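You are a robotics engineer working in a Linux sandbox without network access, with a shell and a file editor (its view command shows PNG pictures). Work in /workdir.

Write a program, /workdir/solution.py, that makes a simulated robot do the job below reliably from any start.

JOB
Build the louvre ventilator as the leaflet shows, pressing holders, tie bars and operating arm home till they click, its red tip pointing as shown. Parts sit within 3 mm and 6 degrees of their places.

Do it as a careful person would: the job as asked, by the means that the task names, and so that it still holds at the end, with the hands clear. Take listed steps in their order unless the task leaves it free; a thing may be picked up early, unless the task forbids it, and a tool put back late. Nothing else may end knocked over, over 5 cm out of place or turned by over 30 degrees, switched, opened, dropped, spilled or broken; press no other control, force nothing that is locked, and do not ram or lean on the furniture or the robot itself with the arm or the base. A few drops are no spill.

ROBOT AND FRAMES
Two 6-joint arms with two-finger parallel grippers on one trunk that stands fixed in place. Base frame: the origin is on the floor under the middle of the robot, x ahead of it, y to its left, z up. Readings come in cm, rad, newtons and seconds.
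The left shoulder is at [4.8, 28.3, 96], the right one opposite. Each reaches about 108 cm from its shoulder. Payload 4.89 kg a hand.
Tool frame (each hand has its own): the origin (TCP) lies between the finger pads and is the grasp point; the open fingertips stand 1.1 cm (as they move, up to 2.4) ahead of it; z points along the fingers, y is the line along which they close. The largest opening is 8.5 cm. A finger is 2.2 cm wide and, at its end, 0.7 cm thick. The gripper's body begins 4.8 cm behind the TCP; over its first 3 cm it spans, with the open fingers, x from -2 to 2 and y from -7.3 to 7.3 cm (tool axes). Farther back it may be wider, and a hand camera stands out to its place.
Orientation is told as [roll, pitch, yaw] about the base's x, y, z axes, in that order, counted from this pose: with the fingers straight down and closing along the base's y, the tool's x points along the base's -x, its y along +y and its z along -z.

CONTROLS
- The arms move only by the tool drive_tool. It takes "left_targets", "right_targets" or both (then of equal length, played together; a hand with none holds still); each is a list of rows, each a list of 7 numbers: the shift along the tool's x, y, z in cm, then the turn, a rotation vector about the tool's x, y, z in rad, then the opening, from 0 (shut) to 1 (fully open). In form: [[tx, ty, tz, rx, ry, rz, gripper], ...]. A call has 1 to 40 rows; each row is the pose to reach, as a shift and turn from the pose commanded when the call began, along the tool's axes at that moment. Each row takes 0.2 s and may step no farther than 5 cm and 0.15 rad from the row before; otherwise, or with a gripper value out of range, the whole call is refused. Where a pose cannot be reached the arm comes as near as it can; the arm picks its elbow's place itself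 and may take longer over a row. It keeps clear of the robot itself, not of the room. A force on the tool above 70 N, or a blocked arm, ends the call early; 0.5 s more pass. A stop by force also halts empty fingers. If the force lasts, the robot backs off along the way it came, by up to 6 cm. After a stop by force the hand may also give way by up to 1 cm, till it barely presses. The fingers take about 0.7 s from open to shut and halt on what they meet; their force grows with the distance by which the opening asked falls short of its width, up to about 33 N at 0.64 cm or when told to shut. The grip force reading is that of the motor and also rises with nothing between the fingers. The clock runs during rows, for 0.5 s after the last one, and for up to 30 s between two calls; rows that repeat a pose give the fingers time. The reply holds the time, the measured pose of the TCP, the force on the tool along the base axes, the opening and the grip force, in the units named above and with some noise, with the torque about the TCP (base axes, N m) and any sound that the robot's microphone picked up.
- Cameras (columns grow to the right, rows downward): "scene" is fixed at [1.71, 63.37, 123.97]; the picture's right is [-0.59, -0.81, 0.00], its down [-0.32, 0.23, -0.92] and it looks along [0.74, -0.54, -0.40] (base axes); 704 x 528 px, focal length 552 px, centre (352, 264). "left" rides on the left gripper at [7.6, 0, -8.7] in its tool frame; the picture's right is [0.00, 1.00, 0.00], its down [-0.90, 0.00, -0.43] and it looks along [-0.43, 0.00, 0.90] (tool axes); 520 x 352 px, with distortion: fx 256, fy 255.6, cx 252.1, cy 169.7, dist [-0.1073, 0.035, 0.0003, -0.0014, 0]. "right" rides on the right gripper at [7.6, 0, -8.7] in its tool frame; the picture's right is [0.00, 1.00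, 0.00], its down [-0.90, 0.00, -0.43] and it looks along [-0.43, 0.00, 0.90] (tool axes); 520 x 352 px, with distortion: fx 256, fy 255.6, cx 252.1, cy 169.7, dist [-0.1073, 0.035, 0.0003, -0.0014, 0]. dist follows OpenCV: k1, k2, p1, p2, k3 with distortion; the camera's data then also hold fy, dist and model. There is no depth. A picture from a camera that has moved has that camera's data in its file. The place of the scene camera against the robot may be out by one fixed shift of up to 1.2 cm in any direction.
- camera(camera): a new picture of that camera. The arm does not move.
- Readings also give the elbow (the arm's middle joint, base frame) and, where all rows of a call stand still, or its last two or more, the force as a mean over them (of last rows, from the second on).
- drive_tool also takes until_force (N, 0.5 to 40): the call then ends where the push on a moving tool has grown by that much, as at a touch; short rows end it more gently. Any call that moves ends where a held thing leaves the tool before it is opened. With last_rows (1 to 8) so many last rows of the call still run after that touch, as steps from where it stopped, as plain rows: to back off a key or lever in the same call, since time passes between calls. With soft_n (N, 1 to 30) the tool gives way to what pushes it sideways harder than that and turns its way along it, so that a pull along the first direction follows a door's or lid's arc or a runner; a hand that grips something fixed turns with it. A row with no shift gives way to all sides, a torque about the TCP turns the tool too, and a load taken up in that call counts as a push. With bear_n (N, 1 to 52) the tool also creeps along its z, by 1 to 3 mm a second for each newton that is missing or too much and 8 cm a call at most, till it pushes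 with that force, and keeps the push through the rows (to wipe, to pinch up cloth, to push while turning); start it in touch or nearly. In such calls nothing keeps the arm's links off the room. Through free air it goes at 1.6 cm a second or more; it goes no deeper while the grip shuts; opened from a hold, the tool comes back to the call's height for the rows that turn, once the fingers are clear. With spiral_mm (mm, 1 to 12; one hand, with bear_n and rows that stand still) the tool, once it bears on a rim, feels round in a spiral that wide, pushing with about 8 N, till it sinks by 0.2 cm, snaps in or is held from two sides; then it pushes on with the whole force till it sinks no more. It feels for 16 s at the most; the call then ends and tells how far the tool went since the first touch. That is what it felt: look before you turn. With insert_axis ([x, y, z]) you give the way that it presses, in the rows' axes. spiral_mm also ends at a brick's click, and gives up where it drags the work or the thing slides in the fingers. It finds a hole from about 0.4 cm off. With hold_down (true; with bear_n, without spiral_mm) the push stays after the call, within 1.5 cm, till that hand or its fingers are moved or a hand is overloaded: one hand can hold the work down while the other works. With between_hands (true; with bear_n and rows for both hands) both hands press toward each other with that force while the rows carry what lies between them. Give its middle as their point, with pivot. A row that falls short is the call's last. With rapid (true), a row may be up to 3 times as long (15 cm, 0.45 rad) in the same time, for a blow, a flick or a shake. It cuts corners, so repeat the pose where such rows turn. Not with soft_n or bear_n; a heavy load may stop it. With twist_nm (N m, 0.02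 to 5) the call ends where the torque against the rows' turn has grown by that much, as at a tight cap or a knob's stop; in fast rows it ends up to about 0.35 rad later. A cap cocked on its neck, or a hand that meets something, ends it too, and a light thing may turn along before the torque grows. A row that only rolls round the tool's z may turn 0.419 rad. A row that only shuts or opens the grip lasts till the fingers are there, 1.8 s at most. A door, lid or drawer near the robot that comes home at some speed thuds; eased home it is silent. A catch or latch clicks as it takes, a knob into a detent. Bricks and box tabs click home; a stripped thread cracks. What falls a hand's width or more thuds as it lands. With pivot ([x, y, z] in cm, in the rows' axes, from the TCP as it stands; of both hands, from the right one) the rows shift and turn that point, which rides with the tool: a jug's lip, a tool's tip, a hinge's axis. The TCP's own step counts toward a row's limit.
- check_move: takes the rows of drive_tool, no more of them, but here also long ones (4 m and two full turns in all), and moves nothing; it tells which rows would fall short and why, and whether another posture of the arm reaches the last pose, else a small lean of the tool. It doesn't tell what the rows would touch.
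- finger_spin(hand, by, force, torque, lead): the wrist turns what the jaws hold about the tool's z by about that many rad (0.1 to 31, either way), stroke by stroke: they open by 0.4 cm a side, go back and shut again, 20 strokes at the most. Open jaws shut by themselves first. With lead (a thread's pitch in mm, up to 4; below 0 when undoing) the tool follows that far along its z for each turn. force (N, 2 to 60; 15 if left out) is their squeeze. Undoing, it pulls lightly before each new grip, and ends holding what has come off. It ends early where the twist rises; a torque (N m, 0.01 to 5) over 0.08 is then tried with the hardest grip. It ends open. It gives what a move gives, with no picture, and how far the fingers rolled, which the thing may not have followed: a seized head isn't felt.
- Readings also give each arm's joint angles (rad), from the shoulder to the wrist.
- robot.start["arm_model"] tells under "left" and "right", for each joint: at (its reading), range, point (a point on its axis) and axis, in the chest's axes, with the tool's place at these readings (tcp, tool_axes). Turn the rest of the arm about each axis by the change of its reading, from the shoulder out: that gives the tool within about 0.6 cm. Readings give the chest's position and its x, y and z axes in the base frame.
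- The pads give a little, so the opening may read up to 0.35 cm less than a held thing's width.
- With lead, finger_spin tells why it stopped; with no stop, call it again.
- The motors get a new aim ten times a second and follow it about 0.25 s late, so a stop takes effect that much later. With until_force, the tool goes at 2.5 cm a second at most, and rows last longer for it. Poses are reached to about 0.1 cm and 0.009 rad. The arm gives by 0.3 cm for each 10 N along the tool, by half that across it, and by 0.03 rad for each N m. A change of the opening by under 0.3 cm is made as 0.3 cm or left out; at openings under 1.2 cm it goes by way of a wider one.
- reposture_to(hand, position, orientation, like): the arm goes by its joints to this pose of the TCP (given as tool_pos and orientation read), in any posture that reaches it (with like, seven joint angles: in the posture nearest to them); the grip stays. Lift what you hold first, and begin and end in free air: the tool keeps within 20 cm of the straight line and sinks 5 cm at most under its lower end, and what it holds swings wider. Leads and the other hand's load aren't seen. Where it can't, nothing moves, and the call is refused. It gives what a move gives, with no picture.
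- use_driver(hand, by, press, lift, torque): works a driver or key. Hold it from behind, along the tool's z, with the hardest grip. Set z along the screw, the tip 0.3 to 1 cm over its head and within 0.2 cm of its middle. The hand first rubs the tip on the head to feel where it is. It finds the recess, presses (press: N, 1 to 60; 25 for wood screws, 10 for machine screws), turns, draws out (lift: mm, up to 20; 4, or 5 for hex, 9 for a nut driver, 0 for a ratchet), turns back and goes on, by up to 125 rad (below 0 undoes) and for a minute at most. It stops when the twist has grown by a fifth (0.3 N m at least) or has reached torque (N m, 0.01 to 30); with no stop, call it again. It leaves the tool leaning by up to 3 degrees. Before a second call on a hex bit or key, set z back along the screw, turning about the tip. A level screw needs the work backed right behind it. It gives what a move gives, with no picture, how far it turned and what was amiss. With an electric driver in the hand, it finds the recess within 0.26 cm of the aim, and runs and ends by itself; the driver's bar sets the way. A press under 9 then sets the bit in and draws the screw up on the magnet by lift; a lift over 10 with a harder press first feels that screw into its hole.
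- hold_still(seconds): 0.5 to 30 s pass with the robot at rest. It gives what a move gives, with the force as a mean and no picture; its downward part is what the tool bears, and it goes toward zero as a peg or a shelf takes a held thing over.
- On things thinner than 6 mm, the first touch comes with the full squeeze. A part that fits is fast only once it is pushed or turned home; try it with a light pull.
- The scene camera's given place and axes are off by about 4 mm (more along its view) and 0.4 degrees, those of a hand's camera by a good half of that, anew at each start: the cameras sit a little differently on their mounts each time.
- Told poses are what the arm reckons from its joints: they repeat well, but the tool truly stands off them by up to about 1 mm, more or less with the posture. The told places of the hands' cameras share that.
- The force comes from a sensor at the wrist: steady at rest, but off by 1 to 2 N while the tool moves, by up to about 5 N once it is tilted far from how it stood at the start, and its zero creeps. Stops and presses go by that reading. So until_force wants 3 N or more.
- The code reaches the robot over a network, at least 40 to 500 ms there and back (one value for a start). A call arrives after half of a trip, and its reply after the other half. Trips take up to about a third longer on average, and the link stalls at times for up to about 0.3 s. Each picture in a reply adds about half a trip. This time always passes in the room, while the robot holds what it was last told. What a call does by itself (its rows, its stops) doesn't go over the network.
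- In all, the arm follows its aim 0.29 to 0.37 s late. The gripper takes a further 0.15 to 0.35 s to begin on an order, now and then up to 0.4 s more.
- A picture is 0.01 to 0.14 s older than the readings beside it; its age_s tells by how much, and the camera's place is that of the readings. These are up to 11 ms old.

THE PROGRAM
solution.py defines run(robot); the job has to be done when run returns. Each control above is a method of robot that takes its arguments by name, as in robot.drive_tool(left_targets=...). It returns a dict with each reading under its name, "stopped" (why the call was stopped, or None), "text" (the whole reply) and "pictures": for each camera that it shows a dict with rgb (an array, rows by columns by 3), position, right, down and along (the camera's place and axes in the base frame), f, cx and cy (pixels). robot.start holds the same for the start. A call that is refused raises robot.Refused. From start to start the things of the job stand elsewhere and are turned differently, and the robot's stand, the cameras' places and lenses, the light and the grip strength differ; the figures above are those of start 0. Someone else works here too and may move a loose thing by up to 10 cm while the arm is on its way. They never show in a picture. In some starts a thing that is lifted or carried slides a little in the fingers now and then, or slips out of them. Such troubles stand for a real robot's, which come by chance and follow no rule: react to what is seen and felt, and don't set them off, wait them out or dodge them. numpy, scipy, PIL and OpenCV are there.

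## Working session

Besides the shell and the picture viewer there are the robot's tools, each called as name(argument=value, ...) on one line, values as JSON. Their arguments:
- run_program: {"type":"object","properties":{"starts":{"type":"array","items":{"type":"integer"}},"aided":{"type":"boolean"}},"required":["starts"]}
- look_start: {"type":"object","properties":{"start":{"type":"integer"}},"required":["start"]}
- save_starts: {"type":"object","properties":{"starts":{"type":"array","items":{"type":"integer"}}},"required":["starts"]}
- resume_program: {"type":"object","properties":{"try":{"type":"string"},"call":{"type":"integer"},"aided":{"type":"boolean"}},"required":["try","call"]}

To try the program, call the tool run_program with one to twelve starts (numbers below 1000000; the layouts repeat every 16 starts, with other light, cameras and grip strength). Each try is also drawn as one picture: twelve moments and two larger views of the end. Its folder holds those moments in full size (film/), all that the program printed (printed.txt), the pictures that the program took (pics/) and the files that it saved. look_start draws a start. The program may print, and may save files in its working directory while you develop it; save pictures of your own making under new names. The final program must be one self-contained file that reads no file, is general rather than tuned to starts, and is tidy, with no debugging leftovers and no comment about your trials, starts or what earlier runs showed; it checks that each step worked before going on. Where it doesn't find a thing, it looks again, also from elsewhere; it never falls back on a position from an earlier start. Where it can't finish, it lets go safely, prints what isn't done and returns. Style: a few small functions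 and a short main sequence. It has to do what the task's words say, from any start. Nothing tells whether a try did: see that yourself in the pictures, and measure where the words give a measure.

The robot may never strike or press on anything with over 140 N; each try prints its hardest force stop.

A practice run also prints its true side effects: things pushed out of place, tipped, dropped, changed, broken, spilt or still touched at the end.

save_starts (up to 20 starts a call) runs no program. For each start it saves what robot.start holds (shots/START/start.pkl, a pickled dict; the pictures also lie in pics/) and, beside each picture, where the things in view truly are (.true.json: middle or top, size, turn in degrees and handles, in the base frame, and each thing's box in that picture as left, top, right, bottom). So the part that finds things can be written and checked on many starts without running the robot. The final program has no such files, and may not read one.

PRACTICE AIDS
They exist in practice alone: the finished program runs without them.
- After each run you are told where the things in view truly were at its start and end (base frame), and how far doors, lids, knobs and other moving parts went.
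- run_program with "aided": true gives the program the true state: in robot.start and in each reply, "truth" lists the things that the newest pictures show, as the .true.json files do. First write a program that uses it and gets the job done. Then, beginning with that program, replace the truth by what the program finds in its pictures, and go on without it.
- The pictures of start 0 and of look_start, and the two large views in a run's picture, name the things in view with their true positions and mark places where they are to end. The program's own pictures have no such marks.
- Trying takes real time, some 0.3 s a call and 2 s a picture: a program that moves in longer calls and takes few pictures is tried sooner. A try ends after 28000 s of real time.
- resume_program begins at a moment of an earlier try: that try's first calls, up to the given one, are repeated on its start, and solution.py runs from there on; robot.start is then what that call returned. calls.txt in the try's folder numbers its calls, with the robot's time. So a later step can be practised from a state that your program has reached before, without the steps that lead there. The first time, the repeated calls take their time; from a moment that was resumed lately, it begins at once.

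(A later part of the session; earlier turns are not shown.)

View /workdir/view/scene_0.png

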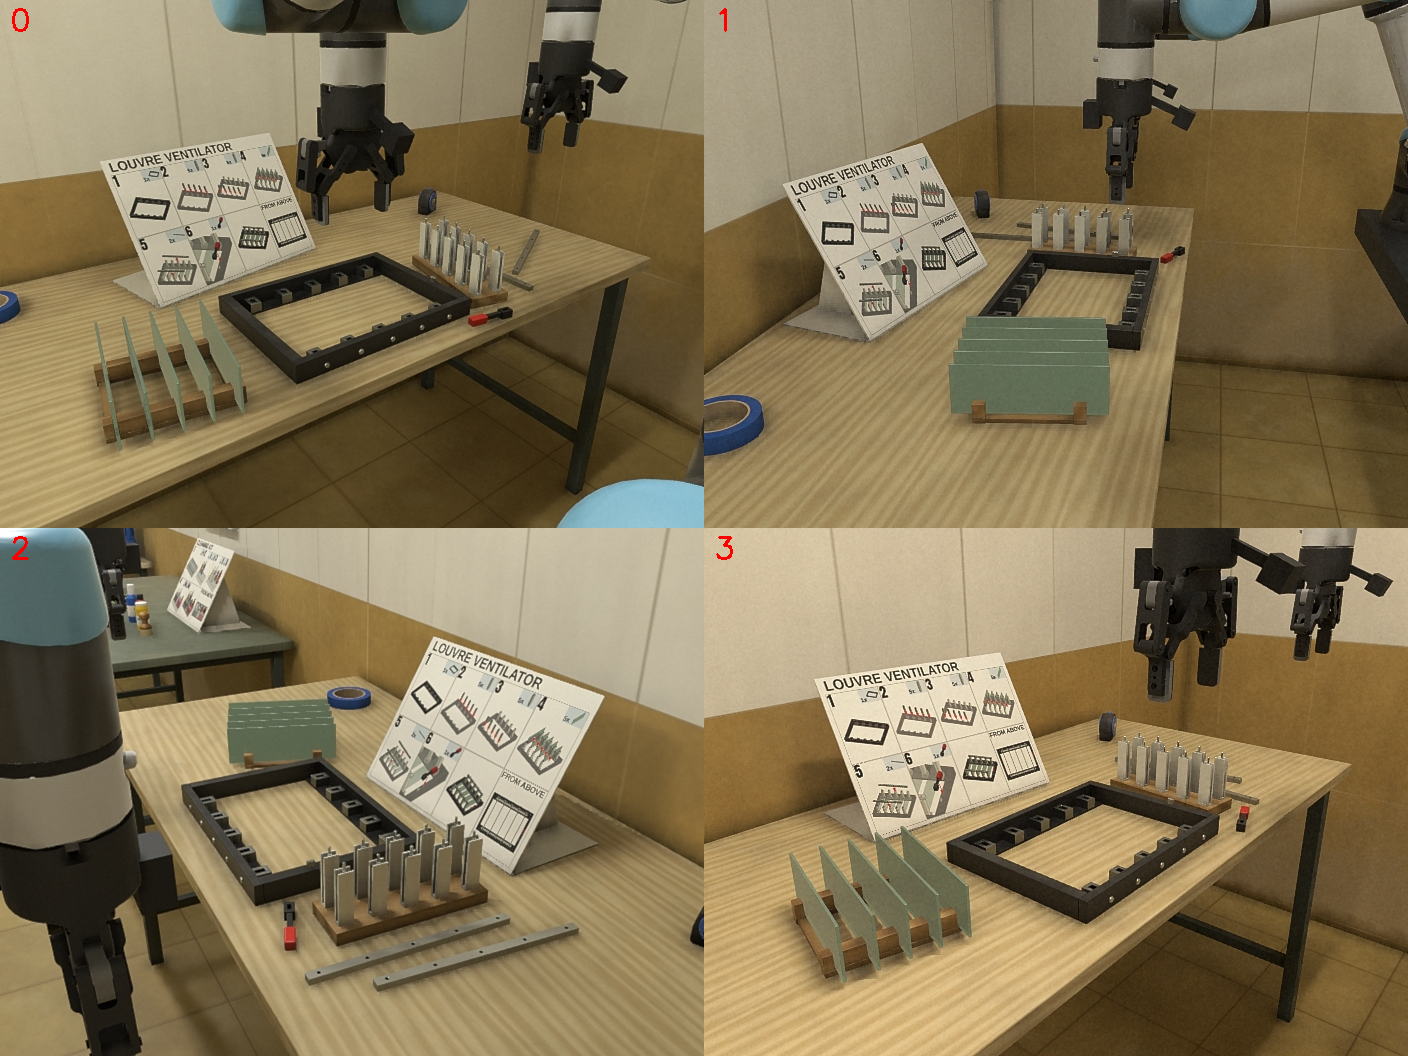

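View /workdir/view/leaf0.png

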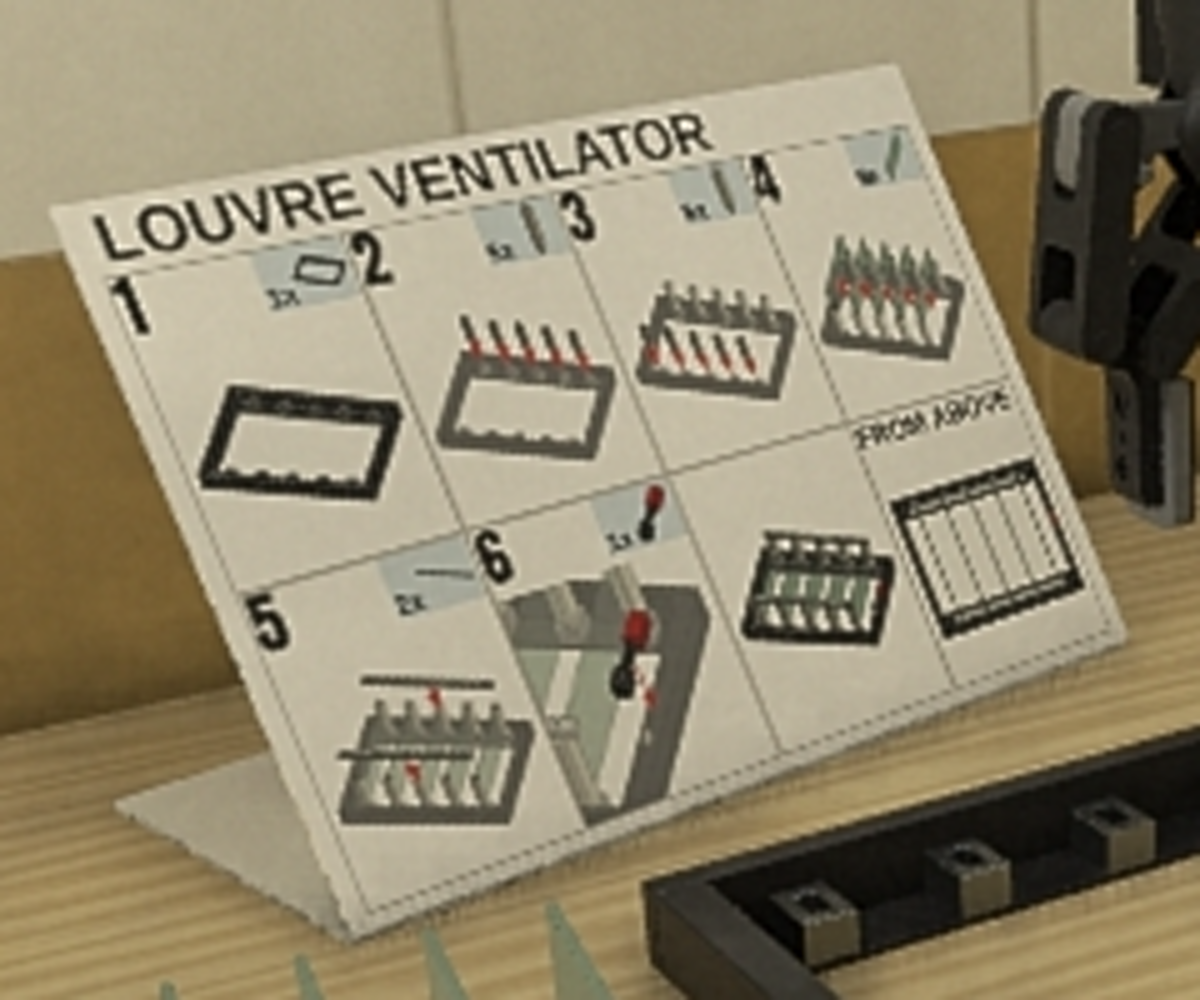

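View /workdir/view/scene_1.png

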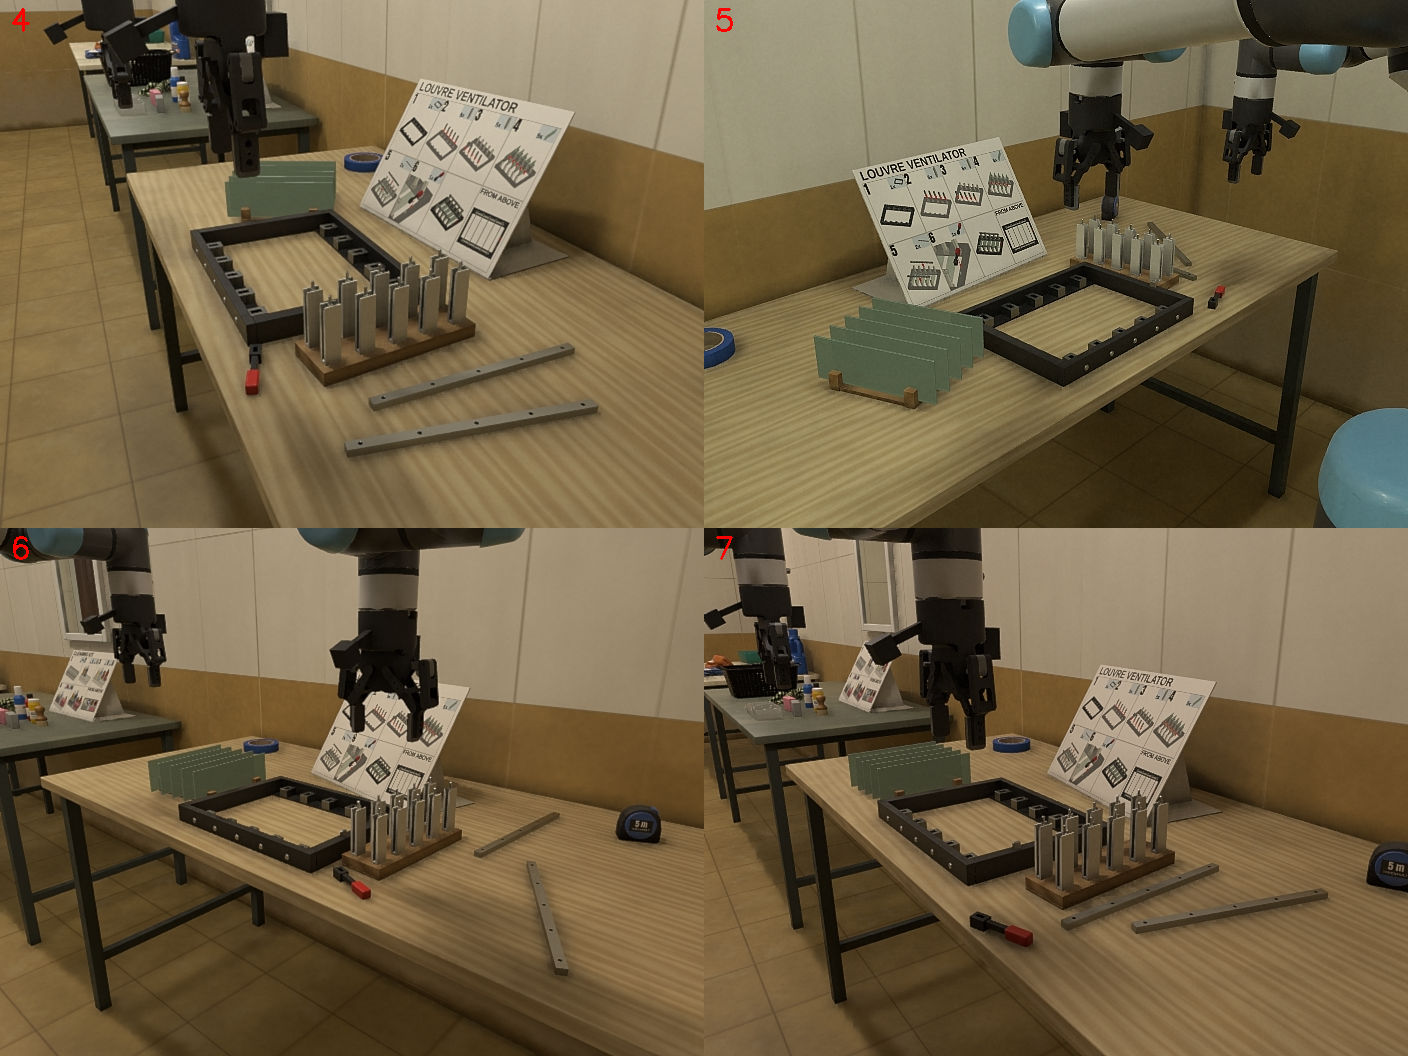

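View /workdir/view/scene_2.png

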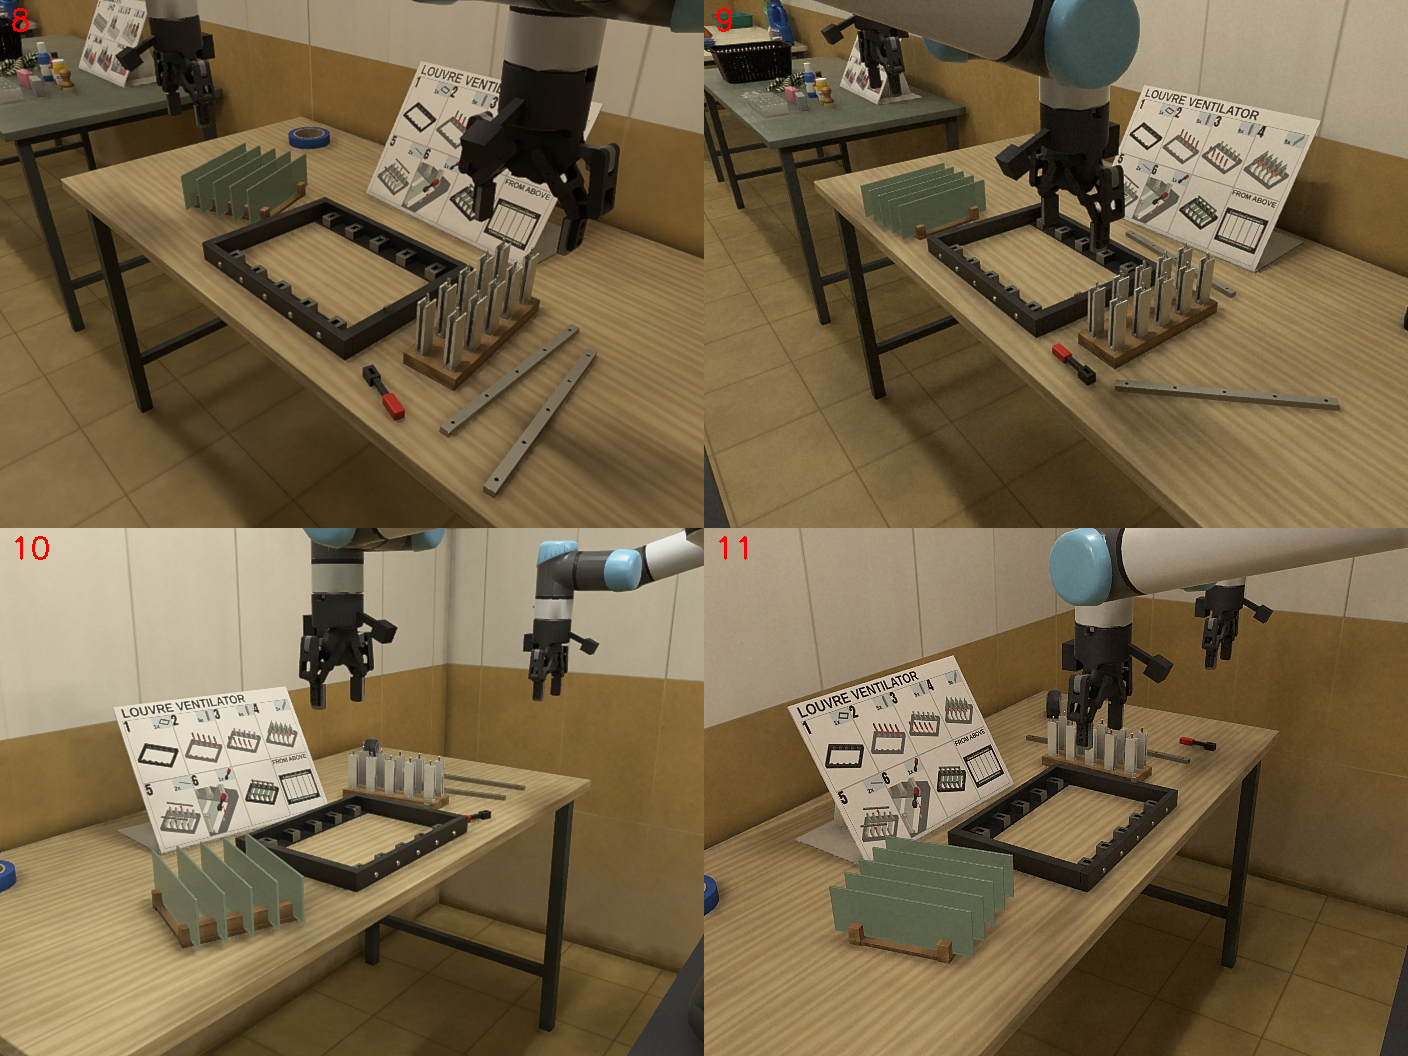

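View /workdir/view/scene_3.png

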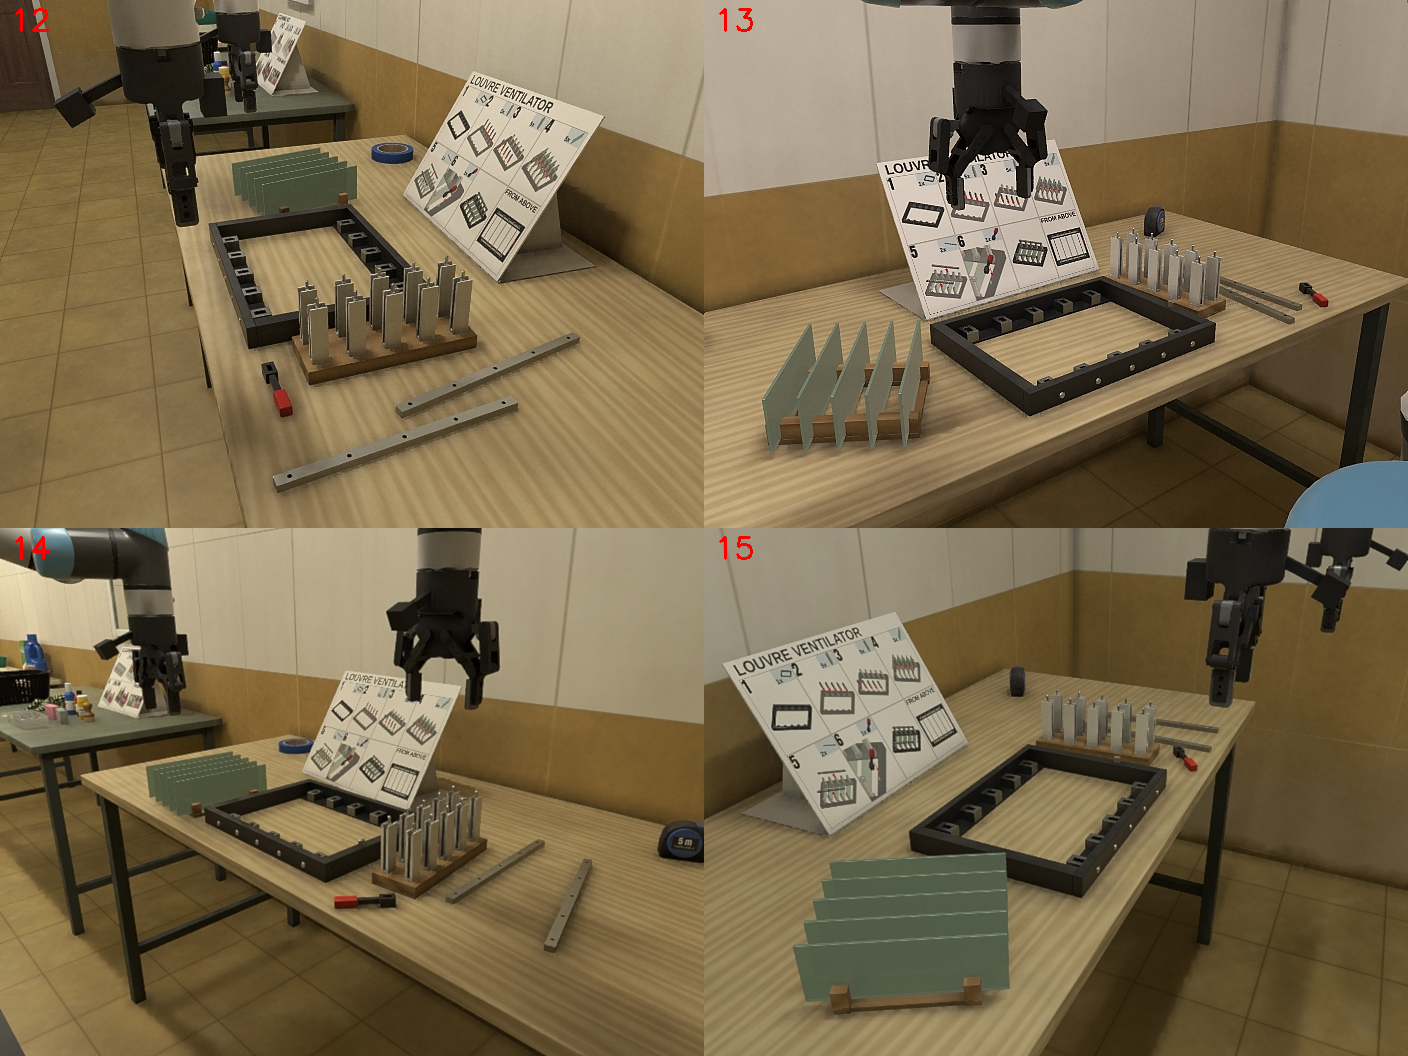

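```bash
cd /workdir; python3 -c "
import json,pickle
for s in range(16):
    d=pickle.load(open(f'shots/{s}/start.pkl','rb'))
    th={}
    for c in ['scene','left','right']:
        for t in json.load(open(f'shots/{s}/pics/000_{c}.true.json'))['things']:
            th[(t['name'],tuple(t['centre']))]=t
    print(s,'L',d['left_tool_pos'],'R',d['right_tool_pos'],'chest',d['chest position'],'scene',d['pictures']['scene']['position'], 'f',d['pictures']['left']['f'],d['pictures']['right']['f'])
    names={}
    for (n,c),t in th.items(): names.setdefault(n,[]).append(t)
    for n,l in names.items():
        print('   ',n,len(l),l[0]['centre'],l[-1]['centre'],l[0]['size'],l[0]['yaw'],l[0]['foot_top_z'])
"
```

```text
0 L [55.07, 24.13, 103.03] R [54.02, -14.84, 107.11] chest [0.01, 0.01, 96.0] scene [  1.71  63.37 123.97] f 256.0 256.0
    frosted slat 5 [73.7, 53.0, 78.6] [71.3, 37.2, 78.6] [0.4, 22.0, 7.6] -98.0 [74.8, 82.4]
    blade holder 10 [65.7, -13.3, 80.0] [84.1, -22.4, 80.0] [1.4, 2.2, 11.0] -103.0 [74.5, 85.5]
    tie bar 1 [77.5, -27.0, 74.5] [77.5, -27.0, 74.5] [30.0, 1.4, 1.0] 0.0 [74.0, 75.0]
1 L [65.26, 34.6, 104.33] R [70.79, -27.3, 101.05] chest [-0.01, -0.01, 95.99] scene [ 53.8  133.39 128.93] f 256.0 256.0
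    frosted slat 5 [75.6, 48.1, 78.6] [78.5, 32.4, 78.6] [0.4, 22.0, 7.6] -80.0 [74.8, 82.4]
    blade holder 10 [70.9, -19.2, 80.0] [90.7, -24.8, 80.0] [1.4, 2.2, 11.0] -93.0 [74.5, 85.5]
    tie bar 1 [97.5, -31.3, 74.5] [97.5, -31.3, 74.5] [30.0, 1.4, 1.0] 0.0 [74.0, 75.0]
2 L [53.98, 15.13, 108.38] R [37.24, -63.92, 101.11] chest [0.02, -0.01, 95.98] scene [  35.04 -102.2   134.86] f 256.0 256.0
    frosted slat 5 [91.5, 41.6, 78.6] [86.0, 26.5, 78.6] [0.4, 22.0, 7.6] -110.0 [74.8, 82.4]
    blade holder 10 [71.3, -26.1, 80.0] [91.1, -31.5, 80.0] [1.4, 2.2, 11.0] -92.0 [74.5, 85.5]
    tie bar 1 [77.6, -37.7, 74.5] [77.6, -37.7, 74.5] [30.0, 1.4, 1.0] -2.0 [74.0, 75.0]
3 L [53.11, 18.07, 109.3] R [58.11, -30.9, 106.27] chest [-0.01, -0.02, 96.0] scene [ 23.07  70.55 121.32] f 256.0 256.0
    frosted slat 5 [91.4, 39.3, 78.6] [87.2, 23.9, 78.6] [0.4, 22.0, 7.6] -105.0 [74.8, 82.4]
    blade holder 10 [73.9, -30.2, 80.0] [93.4, -36.7, 80.0] [1.4, 2.2, 11.0] -95.0 [74.5, 85.5]
    tie bar 1 [83.2, -42.5, 74.5] [83.2, -42.5, 74.5] [30.0, 1.4, 1.0] -4.0 [74.0, 75.0]
4 L [54.37, 13.61, 102.43] R [59.17, -39.39, 105.27] chest [0.01, -0.0, 95.99] scene [ 46.47 -95.64 119.93] f 256.0 256.0
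    frosted slat 5 [89.3, 35.1, 78.6] [82.4, 20.7, 78.6] [0.4, 22.0, 7.6] -116.0 [74.8, 82.4]
    blade holder 10 [70.2, -30.1, 80.0] [90.5, -32.8, 80.0] [1.4, 2.2, 11.0] -85.0 [74.5, 85.5]
    tie bar 1 [81.2, -51.2, 74.5] [81.2, -51.2, 74.5] [30.0, 1.4, 1.0] -10.0 [74.0, 75.0]
5 L [60.91, 15.17, 105.99] R [62.5, -33.9, 100.13] chest [0.02, -0.0, 96.0] scene [ -6.04  93.69 136.62] f 256.0 256.0
    frosted slat 5 [82.8, 41.2, 78.6] [88.8, 26.3, 78.6] [0.4, 22.0, 7.6] -68.0 [74.8, 82.4]
    blade holder 10 [75.4, -23.8, 80.0] [95.7, -27.4, 80.0] [1.4, 2.2, 11.0] -87.0 [74.5, 85.5]
    tie bar 1 [87.0, -35.4, 74.5] [87.0, -35.4, 74.5] [30.0, 1.4, 1.0] 175.0 [74.0, 75.0]
6 L [64.92, 37.61, 102.77] R [68.28, -17.91, 99.87] chest [-0.01, 0.01, 95.99] scene [ 10.95 -59.21 113.65] f 256.0 256.0
    frosted slat 5 [84.0, 54.7, 78.6] [85.3, 38.8, 78.6] [0.4, 22.0, 7.6] -85.0 [74.8, 82.4]
    blade holder 10 [75.4, -7.7, 80.0] [95.1, -13.6, 80.0] [1.4, 2.2, 11.0] -94.0 [74.5, 85.5]
    tie bar 1 [106.6, -23.2, 74.5] [106.6, -23.2, 74.5] [30.0, 1.4, 1.0] -6.0 [74.0, 75.0]
7 L [52.75, 18.88, 102.15] R [62.68, -28.62, 99.45] chest [-0.0, -0.03, 96.0] scene [ 32.14 -89.67 113.23] f 256.0 256.0
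    frosted slat 5 [80.2, 41.6, 78.6] [81.3, 25.6, 78.6] [0.4, 22.0, 7.6] -86.0 [74.8, 82.4]
    blade holder 10 [76.4, -26.4, 80.0] [96.7, -29.5, 80.0] [1.4, 2.2, 11.0] -86.0 [74.5, 85.5]
    tie bar 1 [87.2, -36.9, 74.5] [87.2, -36.9, 74.5] [30.0, 1.4, 1.0] 0.0 [74.0, 75.0]
8 L [65.35, 27.03, 99.31] R [66.55, -35.66, 102.2] chest [-0.01, 0.01, 96.02] scene [ 19.82 -61.71 128.47] f 256.0 256.0
    frosted slat 5 [80.0, 47.0, 78.6] [85.8, 32.0, 78.6] [0.4, 22.0, 7.6] -69.0 [74.8, 82.4]
    blade holder 10 [70.5, -21.4, 80.0] [90.9, -23.9, 80.0] [1.4, 2.2, 11.0] -84.0 [74.5, 85.5]
    tie bar 1 [77.5, -32.0, 74.5] [77.5, -32.0, 74.5] [30.0, 1.4, 1.0] 0.0 [74.0, 75.0]
9 L [61.99, 27.8, 105.84] R [59.22, -32.47, 99.62] chest [0.02, 0.03, 96.01] scene [ 19.83 -81.59 130.18] f 256.0 256.0
    frosted slat 5 [69.6, 43.1, 78.6] [71.3, 27.2, 78.6] [0.4, 22.0, 7.6] -84.0 [74.8, 82.4]
    blade holder 10 [69.2, -25.8, 80.0] [89.4, -29.8, 80.0] [1.4, 2.2, 11.0] -88.0 [74.5, 85.5]
    tie bar 1 [75.3, -46.0, 74.5] [75.3, -46.0, 74.5] [30.0, 1.4, 1.0] -45.0 [74.0, 75.0]
10 L [67.59, 33.58, 107.11] R [60.12, -27.05, 101.32] chest [0.0, 0.0, 96.0] scene [  1.74 117.19 124.11] f 256.0 256.0
    frosted slat 5 [82.6, 54.5, 78.6] [76.3, 39.8, 78.6] [0.4, 22.0, 7.6] -113.0 [74.8, 82.4]
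    blade holder 10 [82.3, -17.8, 80.0] [102.7, -20.3, 80.0] [1.4, 2.2, 11.0] -84.0 [74.5, 85.5]
    tie bar 1 [86.5, -32.0, 74.5] [86.5, -32.0, 74.5] [30.0, 1.4, 1.0] 11.0 [74.0, 75.0]
11 L [59.16, 17.73, 103.55] R [62.22, -40.2, 100.81] chest [-0.0, -0.02, 95.99] scene [ 16.7  102.76 137.93] f 256.0 256.0
    frosted slat 5 [78.6, 40.3, 78.6] [82.3, 24.7, 78.6] [0.4, 22.0, 7.6] -76.0 [74.8, 82.4]
    blade holder 10 [75.9, -29.5, 80.0] [95.7, -35.1, 80.0] [1.4, 2.2, 11.0] -93.0 [74.5, 85.5]
    tie bar 1 [94.9, -42.1, 74.5] [94.9, -42.1, 74.5] [30.0, 1.4, 1.0] 4.0 [74.0, 75.0]
12 L [72.4, 28.39, 98.75] R [56.44, -22.37, 100.2] chest [-0.01, 0.01, 96.01] scene [ 54.61 -81.78 122.21] f 256.0 256.0
    frosted slat 5 [81.7, 46.1, 78.6] [85.1, 30.5, 78.6] [0.4, 22.0, 7.6] -78.0 [74.8, 82.4]
    blade holder 10 [70.5, -17.8, 80.0] [90.4, -22.5, 80.0] [1.4, 2.2, 11.0] -90.0 [74.5, 85.5]
    tie bar 1 [91.6, -30.4, 74.5] [91.6, -30.4, 74.5] [30.0, 1.4, 1.0] -169.0 [74.0, 75.0]
13 L [63.56, 28.25, 105.48] R [38.47, -61.35, 99.15] chest [-0.01, -0.01, 95.99] scene [ -4.53  71.01 125.08] f 256.0 256.0
    frosted slat 5 [83.3, 48.6, 78.6] [74.7, 35.1, 78.6] [0.4, 22.0, 7.6] -123.0 [74.8, 82.4]
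    blade holder 10 [72.3, -19.8, 80.0] [92.5, -22.9, 80.0] [1.4, 2.2, 11.0] -86.0 [74.5, 85.5]
    tie bar 1 [74.3, -32.2, 74.5] [74.3, -32.2, 74.5] [30.0, 1.4, 1.0] -6.0 [74.0, 75.0]
14 L [53.12, 17.65, 100.36] R [68.12, -31.4, 105.4] chest [-0.02, -0.0, 95.99] scene [  9.2  -75.09 116.43] f 256.0 256.0
    frosted slat 5 [71.8, 44.7, 78.6] [70.5, 28.7, 78.6] [0.4, 22.0, 7.6] -95.0 [74.8, 82.4]
    blade holder 10 [70.3, -20.8, 80.0] [90.6, -23.2, 80.0] [1.4, 2.2, 11.0] -84.0 [74.5, 85.5]
    tie bar 1 [86.8, -31.3, 74.5] [86.8, -31.3, 74.5] [30.0, 1.4, 1.0] 2.0 [74.0, 75.0]
15 L [56.41, 28.11, 106.02] R [50.79, -23.62, 103.18] chest [0.02, 0.0, 96.0] scene [ 45.09  95.18 126.31] f 256.0 256.0
    frosted slat 5 [82.2, 54.1, 78.6] [90.4, 40.4, 78.6] [0.4, 22.0, 7.6] -60.0 [74.8, 82.4]
    blade holder 10 [80.5, -17.0, 80.0] [100.6, -21.0, 80.0] [1.4, 2.2, 11.0] -88.0 [74.5, 85.5]
    tie bar 1 [84.4, -29.8, 74.5] [84.4, -29.8, 74.5] [30.0, 1.4, 1.0] -4.0 [74.0, 75.0]
```

```bash
mkdir -p /workdir/dev; cd /workdir; cat > dev/base.py <<'EOF'
import numpy as np, cv2, pickle
from scipy.spatial.transform import Rotation as Rot
DOWN = np.diag([-1.0, 1.0, -1.0])
def rpy(roll=0.0, pitch=0.0, yaw=0.0):
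    return Rot.from_euler('xyz', [roll, pitch, yaw]).as_matrix() @ DOWN
def cam_R(p): return np.array([p['right'], p['down'], p['along']], float)
def cam_K(p): return np.array([[p['f'],0,p['cx']],[0,p.get('fy',p['f']),p['cy']],[0,0,1.0]])
def project(p, X):
    X=np.asarray(X,float); c=(X-np.asarray(p['position']))@cam_R(p).T
    x,y=c[...,0]/c[...,2],c[...,1]/c[...,2]
    k1,k2,p1,p2,k3=p.get('dist',np.zeros(5)); r=x*x+y*y; s=1+r*(k1+r*(k2+r*k3))
    u=x*s+2*p1*x*y+p2*(r+2*x*x); v=y*s+p1*(r+2*y*y)+2*p2*x*y
    return np.stack([p['f']*u+p['cx'],p.get('fy',p['f'])*v+p['cy']],-1)
def ray(p, uv):
    uv=np.asarray(uv,float).reshape(-1,1,2)
    n=cv2.undistortPointsIter(uv,cam_K(p),np.asarray(p.get('dist',np.zeros(5)),float),None,None,(3,30,1e-9)).reshape(-1,2)
    return np.c_[n,np.ones(len(n))]@cam_R(p)
def onplane(p, uv, z):
    d=ray(p,uv); o=np.asarray(p['position']); return o+d*((z-o[2])/d[:,2:3])
class Hand:
    def __init__(s, robot, name):
        s.robot, s.name = robot, name; s.take(robot.start); s.grip=min(1.0,s.width/8.5)
    def take(s, r):
        s.r=r; n=s.name
        s.p=np.array(r[n+'_tool_pos'],float); s.R=rpy(*r[n+'_orientation']); s.width=r[n+'_gripper_width']
        s.force=np.array(r[n+'_force']); s.moment=np.array(r[n+'_moment']); return r
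    def rows(s, p, R, grip, step=4.0, turn=0.14, n=1):
        d=s.R.T@(np.asarray(p)-s.p); w=Rot.from_matrix(s.R.T@R).as_rotvec()
        n=max(n,int(np.ceil(np.linalg.norm(d)/step)),int(np.ceil(np.linalg.norm(w)/turn)))
        return [[*(d*k/n),*(w*k/n),grip] for k in range(1,n+1)]
    def drive(s, rows, **kw):
        return s.take(s.robot.drive_tool(**{s.name+'_targets':[[float(v) for v in r] for r in rows]},**kw))
    def go(s, p, R=None, grip=None, step=4.0, n=1, **kw):
        if grip is not None: s.grip=grip
        R=s.R if R is None else R
        r=s.drive(s.rows(p,R,s.grip,step=step,n=n),**kw)
        if r['stopped']: print(s.name,'stopped:',r['stopped'])
        return r
    def shot(s):
        r=s.robot.camera(camera=s.name); pic=dict(r['pictures'][s.name]); 
        pic['tool_p']=s.p.copy(); pic['tool_R']=s.R.copy(); return pic
    def view(s, target, dist, R):
        cam=np.array([7.6,0,-8.7]); al=np.array([-0.4307,0,0.9025])
        return np.asarray(target)-R@(cam+dist*al), R
EOF
python3 -c "
import sys; sys.path.insert(0,'dev')
from base import *
d=pickle.load(open('shots/0/start.pkl','rb')); P=d['pictures']
print(onplane(P['scene'],[[219,296],[377,253],[471,298],[296,362]],77.5))
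print(onplane(P['scene'],[[219,296],[377,253],[471,298],[296,362]],78))
print(onplane(P['scene'],[[296,383],[160,306],[316,248],[476,320],[505,313],[535,231],[516,272],[650,260]],74))
print(onplane(P['right'],[[295,134],[258,130]],75))
"
```

```text
[[90.55567486 29.58130584 77.5       ]
 [89.7991254  -7.28161474 77.5       ]
 [62.45743846 -7.80906316 77.5       ]
 [63.24762496 29.14751242 77.5       ]]
[[89.59972829 29.94485969 78.        ]
 [88.85131902 -6.52142951 78.        ]
 [61.80381851 -7.04320279 78.        ]
 [62.58550289 29.51573372 78.        ]]
[[ 62.98327704  29.46802901  74.        ]
 [ 99.92293012  38.00453144  74.        ]
 [107.63995322  -2.57295737  74.        ]
 [ 60.33192736  -7.2816609   74.        ]
 [ 58.97085667 -13.72691148  74.        ]
 [ 83.97805554 -55.68313624  74.        ]
 [ 69.92434289 -30.52830759  74.        ]
 [ 56.14375752 -60.98792833  74.        ]]
[[ 59.36496899  -7.7485957   75.        ]
 [ 58.69724269 -13.907551    75.        ]]
```

```bash
cd /workdir; cat > solution.py <<'EOF'
import sys; sys.path.insert(0,'/workdir/dev')
from base import *
def run(robot):
    L,R=Hand(robot,'left'),Hand(robot,'right')
    pics={}
    def look(h,name,target,dist,yaw=0,pitch=0):
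        p,Rm=h.view(target,dist,rpy(0,pitch,yaw))
        h.go([h.p[0],h.p[1],max(h.p[2],p[2],93)]); h.go([p[0],p[1],max(p[2],93)],Rm); h.go(p,Rm)
        print(name,p.round(1),h.p,h.r[h.name+'_orientation'])
        pics[name]=h.shot()
    look(L,'leafL',[107,27,84],21,0.18,-0.6)
    look(L,'leafR',[110,10,84],21,0.18,-0.6)
    look(L,'frame',[78,11,76],32)
    look(L,'farsock',[88,11,76],16)
    look(L,'nearsock',[67,11,76],16)
    look(L,'slats',[74,45,82],24)
    L.go([55,35,103],rpy())
    look(R,'pin',[78,-6,77],15)
    look(R,'holders',[68,-16,85],15)
    look(R,'holders2',[70,-14,82],17,-np.pi/2+0.5)
    look(R,'arm',[61,-11,75],15)
    look(R,'bar',[79,-27,75],24)
    look(R,'bar2',[78,-43,75],16)
    R.go([55,-30,103],rpy())
    pickle.dump(pics,open('explore0.pkl','wb'))
EOF
```

```text
(no output)
```

run_program(starts=[0], aided=true)

```text
start 0: the program ran to its end; ended at 62 s after 50 calls; force stops 0; side effects: none; picture: runs/002_start0/film.png
truly, at the start (base frame, cm): frosted slat middle [73.7, 53.0, 78.6], turned -98.0 degrees; frosted slat middle [73.1, 49.1, 78.6], turned -98.0 degrees; frosted slat middle [72.5, 45.1, 78.6], turned -98.0 degrees; frosted slat middle [71.9, 41.2, 78.6], turned -98.0 degrees; frosted slat middle [71.3, 37.2, 78.6], turned -98.0 degrees; blade holder middle [65.7, -13.3, 80.0], turned -103.0 degrees; blade holder middle [64.6, -17.8, 80.0], turned -103.0 degrees; blade holder middle [70.5, -14.5, 80.0], turned -103.0 degrees; blade holder middle [69.5, -18.9, 80.0], turned -103.0 degrees; blade holder middle [75.4, -15.6, 80.0], turned -103.0 degrees; blade holder middle [74.3, -20.1, 80.0], turned -103.0 degrees; blade holder middle [80.3, -16.7, 80.0], turned -103.0 degrees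; blade holder middle [79.2, -21.2, 80.0], turned -103.0 degrees; blade holder middle [85.1, -17.9, 80.0], turned -103.0 degrees; blade holder middle [84.1, -22.4, 80.0], turned -103.0 degrees; tie bar middle [77.5, -27.0, 74.5], turned 0.0 degrees
truly, at the end (base frame, cm): frosted slat middle [73.7, 53.0, 78.6], turned -98.0 degrees; frosted slat middle [73.1, 49.1, 78.6], turned -98.0 degrees; frosted slat middle [72.5, 45.1, 78.6], turned -98.0 degrees; frosted slat middle [71.9, 41.2, 78.6], turned -98.0 degrees; frosted slat middle [71.3, 37.2, 78.6], turned -98.0 degrees; blade holder middle [65.7, -13.3, 80.0], turned -103.0 degrees; blade holder middle [64.6, -17.8, 80.0], turned -102.0 degrees; blade holder middle [70.5, -14.5, 80.0], turned -103.0 degrees; blade holder middle [69.5, -18.9, 80.0], turned -103.0 degrees; blade holder middle [75.4, -15.6, 80.0], turned -103.0 degrees; blade holder middle [74.3, -20.1, 80.0], turned -103.0 degrees; blade holder middle [80.3, -16.7, 80.0], turned -103.0 degrees; blade holder middle [79.2, -21.2, 80.0], turned -103.0 degrees; blade holder middle [85.1, -17.9, 80.0], turned -103.0 degrees; blade holder middle [84.1, -22.4, 80.0], turned -103.0 degrees; tie bar middle [77.5, -27.0, 74.5], turned 0.0 degrees
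leafL [100.1  25.8  91.6] [100.1   25.73  91.71] [0.0, -0.6, 0.18]
leafR [103.1   8.8  91.6] [102.87   9.25  92.33] [0.0, -0.608, 0.18]
frame [71.8 11.  96.2] [71.84 11.05 96.18] [0.002, -0.002, 0.0]
farsock [88.7 11.  81.7] [88.71 10.97 81.75] [0.002, -0.002, 0.0]
nearsock [67.7 11.  81.7] [67.7  10.96 81.72] [0.005, 0.0, 0.0]
slats [71.3 45.  95. ] [71.33 44.97 94.98] [-0.004, 0.0, -0.002]
pin [79.1 -6.  81.8] [79.14 -5.99 81.81] [0.0, 0.0, 0.0]
holders [ 69.1 -16.   89.8] [ 69.13 -15.94  89.82] [0.0, 0.0, 0.0]
holders2 [ 70.1 -14.2  88.6] [ 70.13 -14.29  88.68] [0.003, -0.002, -1.07]
arm [ 62.1 -11.   79.8] [ 62.18 -11.04  79.77] [-0.005, 0.0, -0.002]
bar [ 76.3 -27.   88. ] [ 76.25 -26.96  87.91] [-0.002, 0.002, 0.0]
bar2 [ 78.7 -43.   80.7] [ 78.81 -43.01  80.79] [0.002, 0.002, 0.0]
```

```bash
cd /workdir; ls runs/002_start0 runs/002_start0/pics | head -70; head -20 runs/002_start0/calls.txt; cat > dev/show.py <<'EOF'
import pickle,sys,cv2,numpy as np
def montage(ims,cols,scale,out):
    ims=[cv2.resize(i,None,fx=scale,fy=scale,interpolation=cv2.INTER_CUBIC) for i in ims]
    h=max(i.shape[0] for i in ims); w=max(i.shape[1] for i in ims)
    ims=[cv2.copyMakeBorder(i,0,h-i.shape[0],0,w-i.shape[1],0) for i in ims]
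    while len(ims)%cols: ims.append(np.zeros_like(ims[0]))
    cv2.imwrite(out,np.vstack([np.hstack(ims[i:i+cols]) for i in range(0,len(ims),cols)])[...,::-1])
EOF
python3 -c "
import sys; sys.path.insert(0,'dev')
from show import *
P=pickle.load(open('runs/002_start0/explore0.pkl','rb'))
f=lambda k: P[k]['rgb'][::-1,::-1].copy()
montage([f('leafL'),f('leafR')],1,2,'view/a.png')
montage([f(k) for k in ['frame','farsock','nearsock','slats']],2,1.5,'view/b.png')
montage([f(k) for k in ['pin','holders','holders2','arm','bar','bar2']],2,1.5,'view/c.png')
"
```

```text
runs/002_start0:
calls.txt
explore0.pkl
film
film.png
pics
printed.txt
solution.py

runs/002_start0/pics:
000_left.json
000_left.png
000_right.json
000_right.png
000_scene.json
000_scene.png
005_left.json
005_left.png
009_left.json
009_left.png
014_left.json
014_left.png
019_left.json
019_left.png
024_left.json
024_left.png
029_left.json
029_left.png
035_right.json
035_right.png
040_right.json
040_right.png
044_right.json
044_right.png
049_right.json
049_right.png
054_right.json
054_right.png
059_right.json
059_right.png
1 1.5 s drive_tool
2 4.8 s drive_tool
3 5.8 s drive_tool
4 5.9 s camera
5 6.9 s drive_tool
6 9.0 s drive_tool
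7 9.9 s drive_tool
8 10.0 s camera
9 11.1 s drive_tool
10 13.7 s drive_tool
11 14.6 s drive_tool
12 14.8 s camera
13 15.8 s drive_tool
14 17.5 s drive_tool
15 18.9 s drive_tool
16 19.0 s camera
17 20.4 s drive_tool
18 22.4 s drive_tool
19 23.7 s drive_tool
20 23.9 s camera
```

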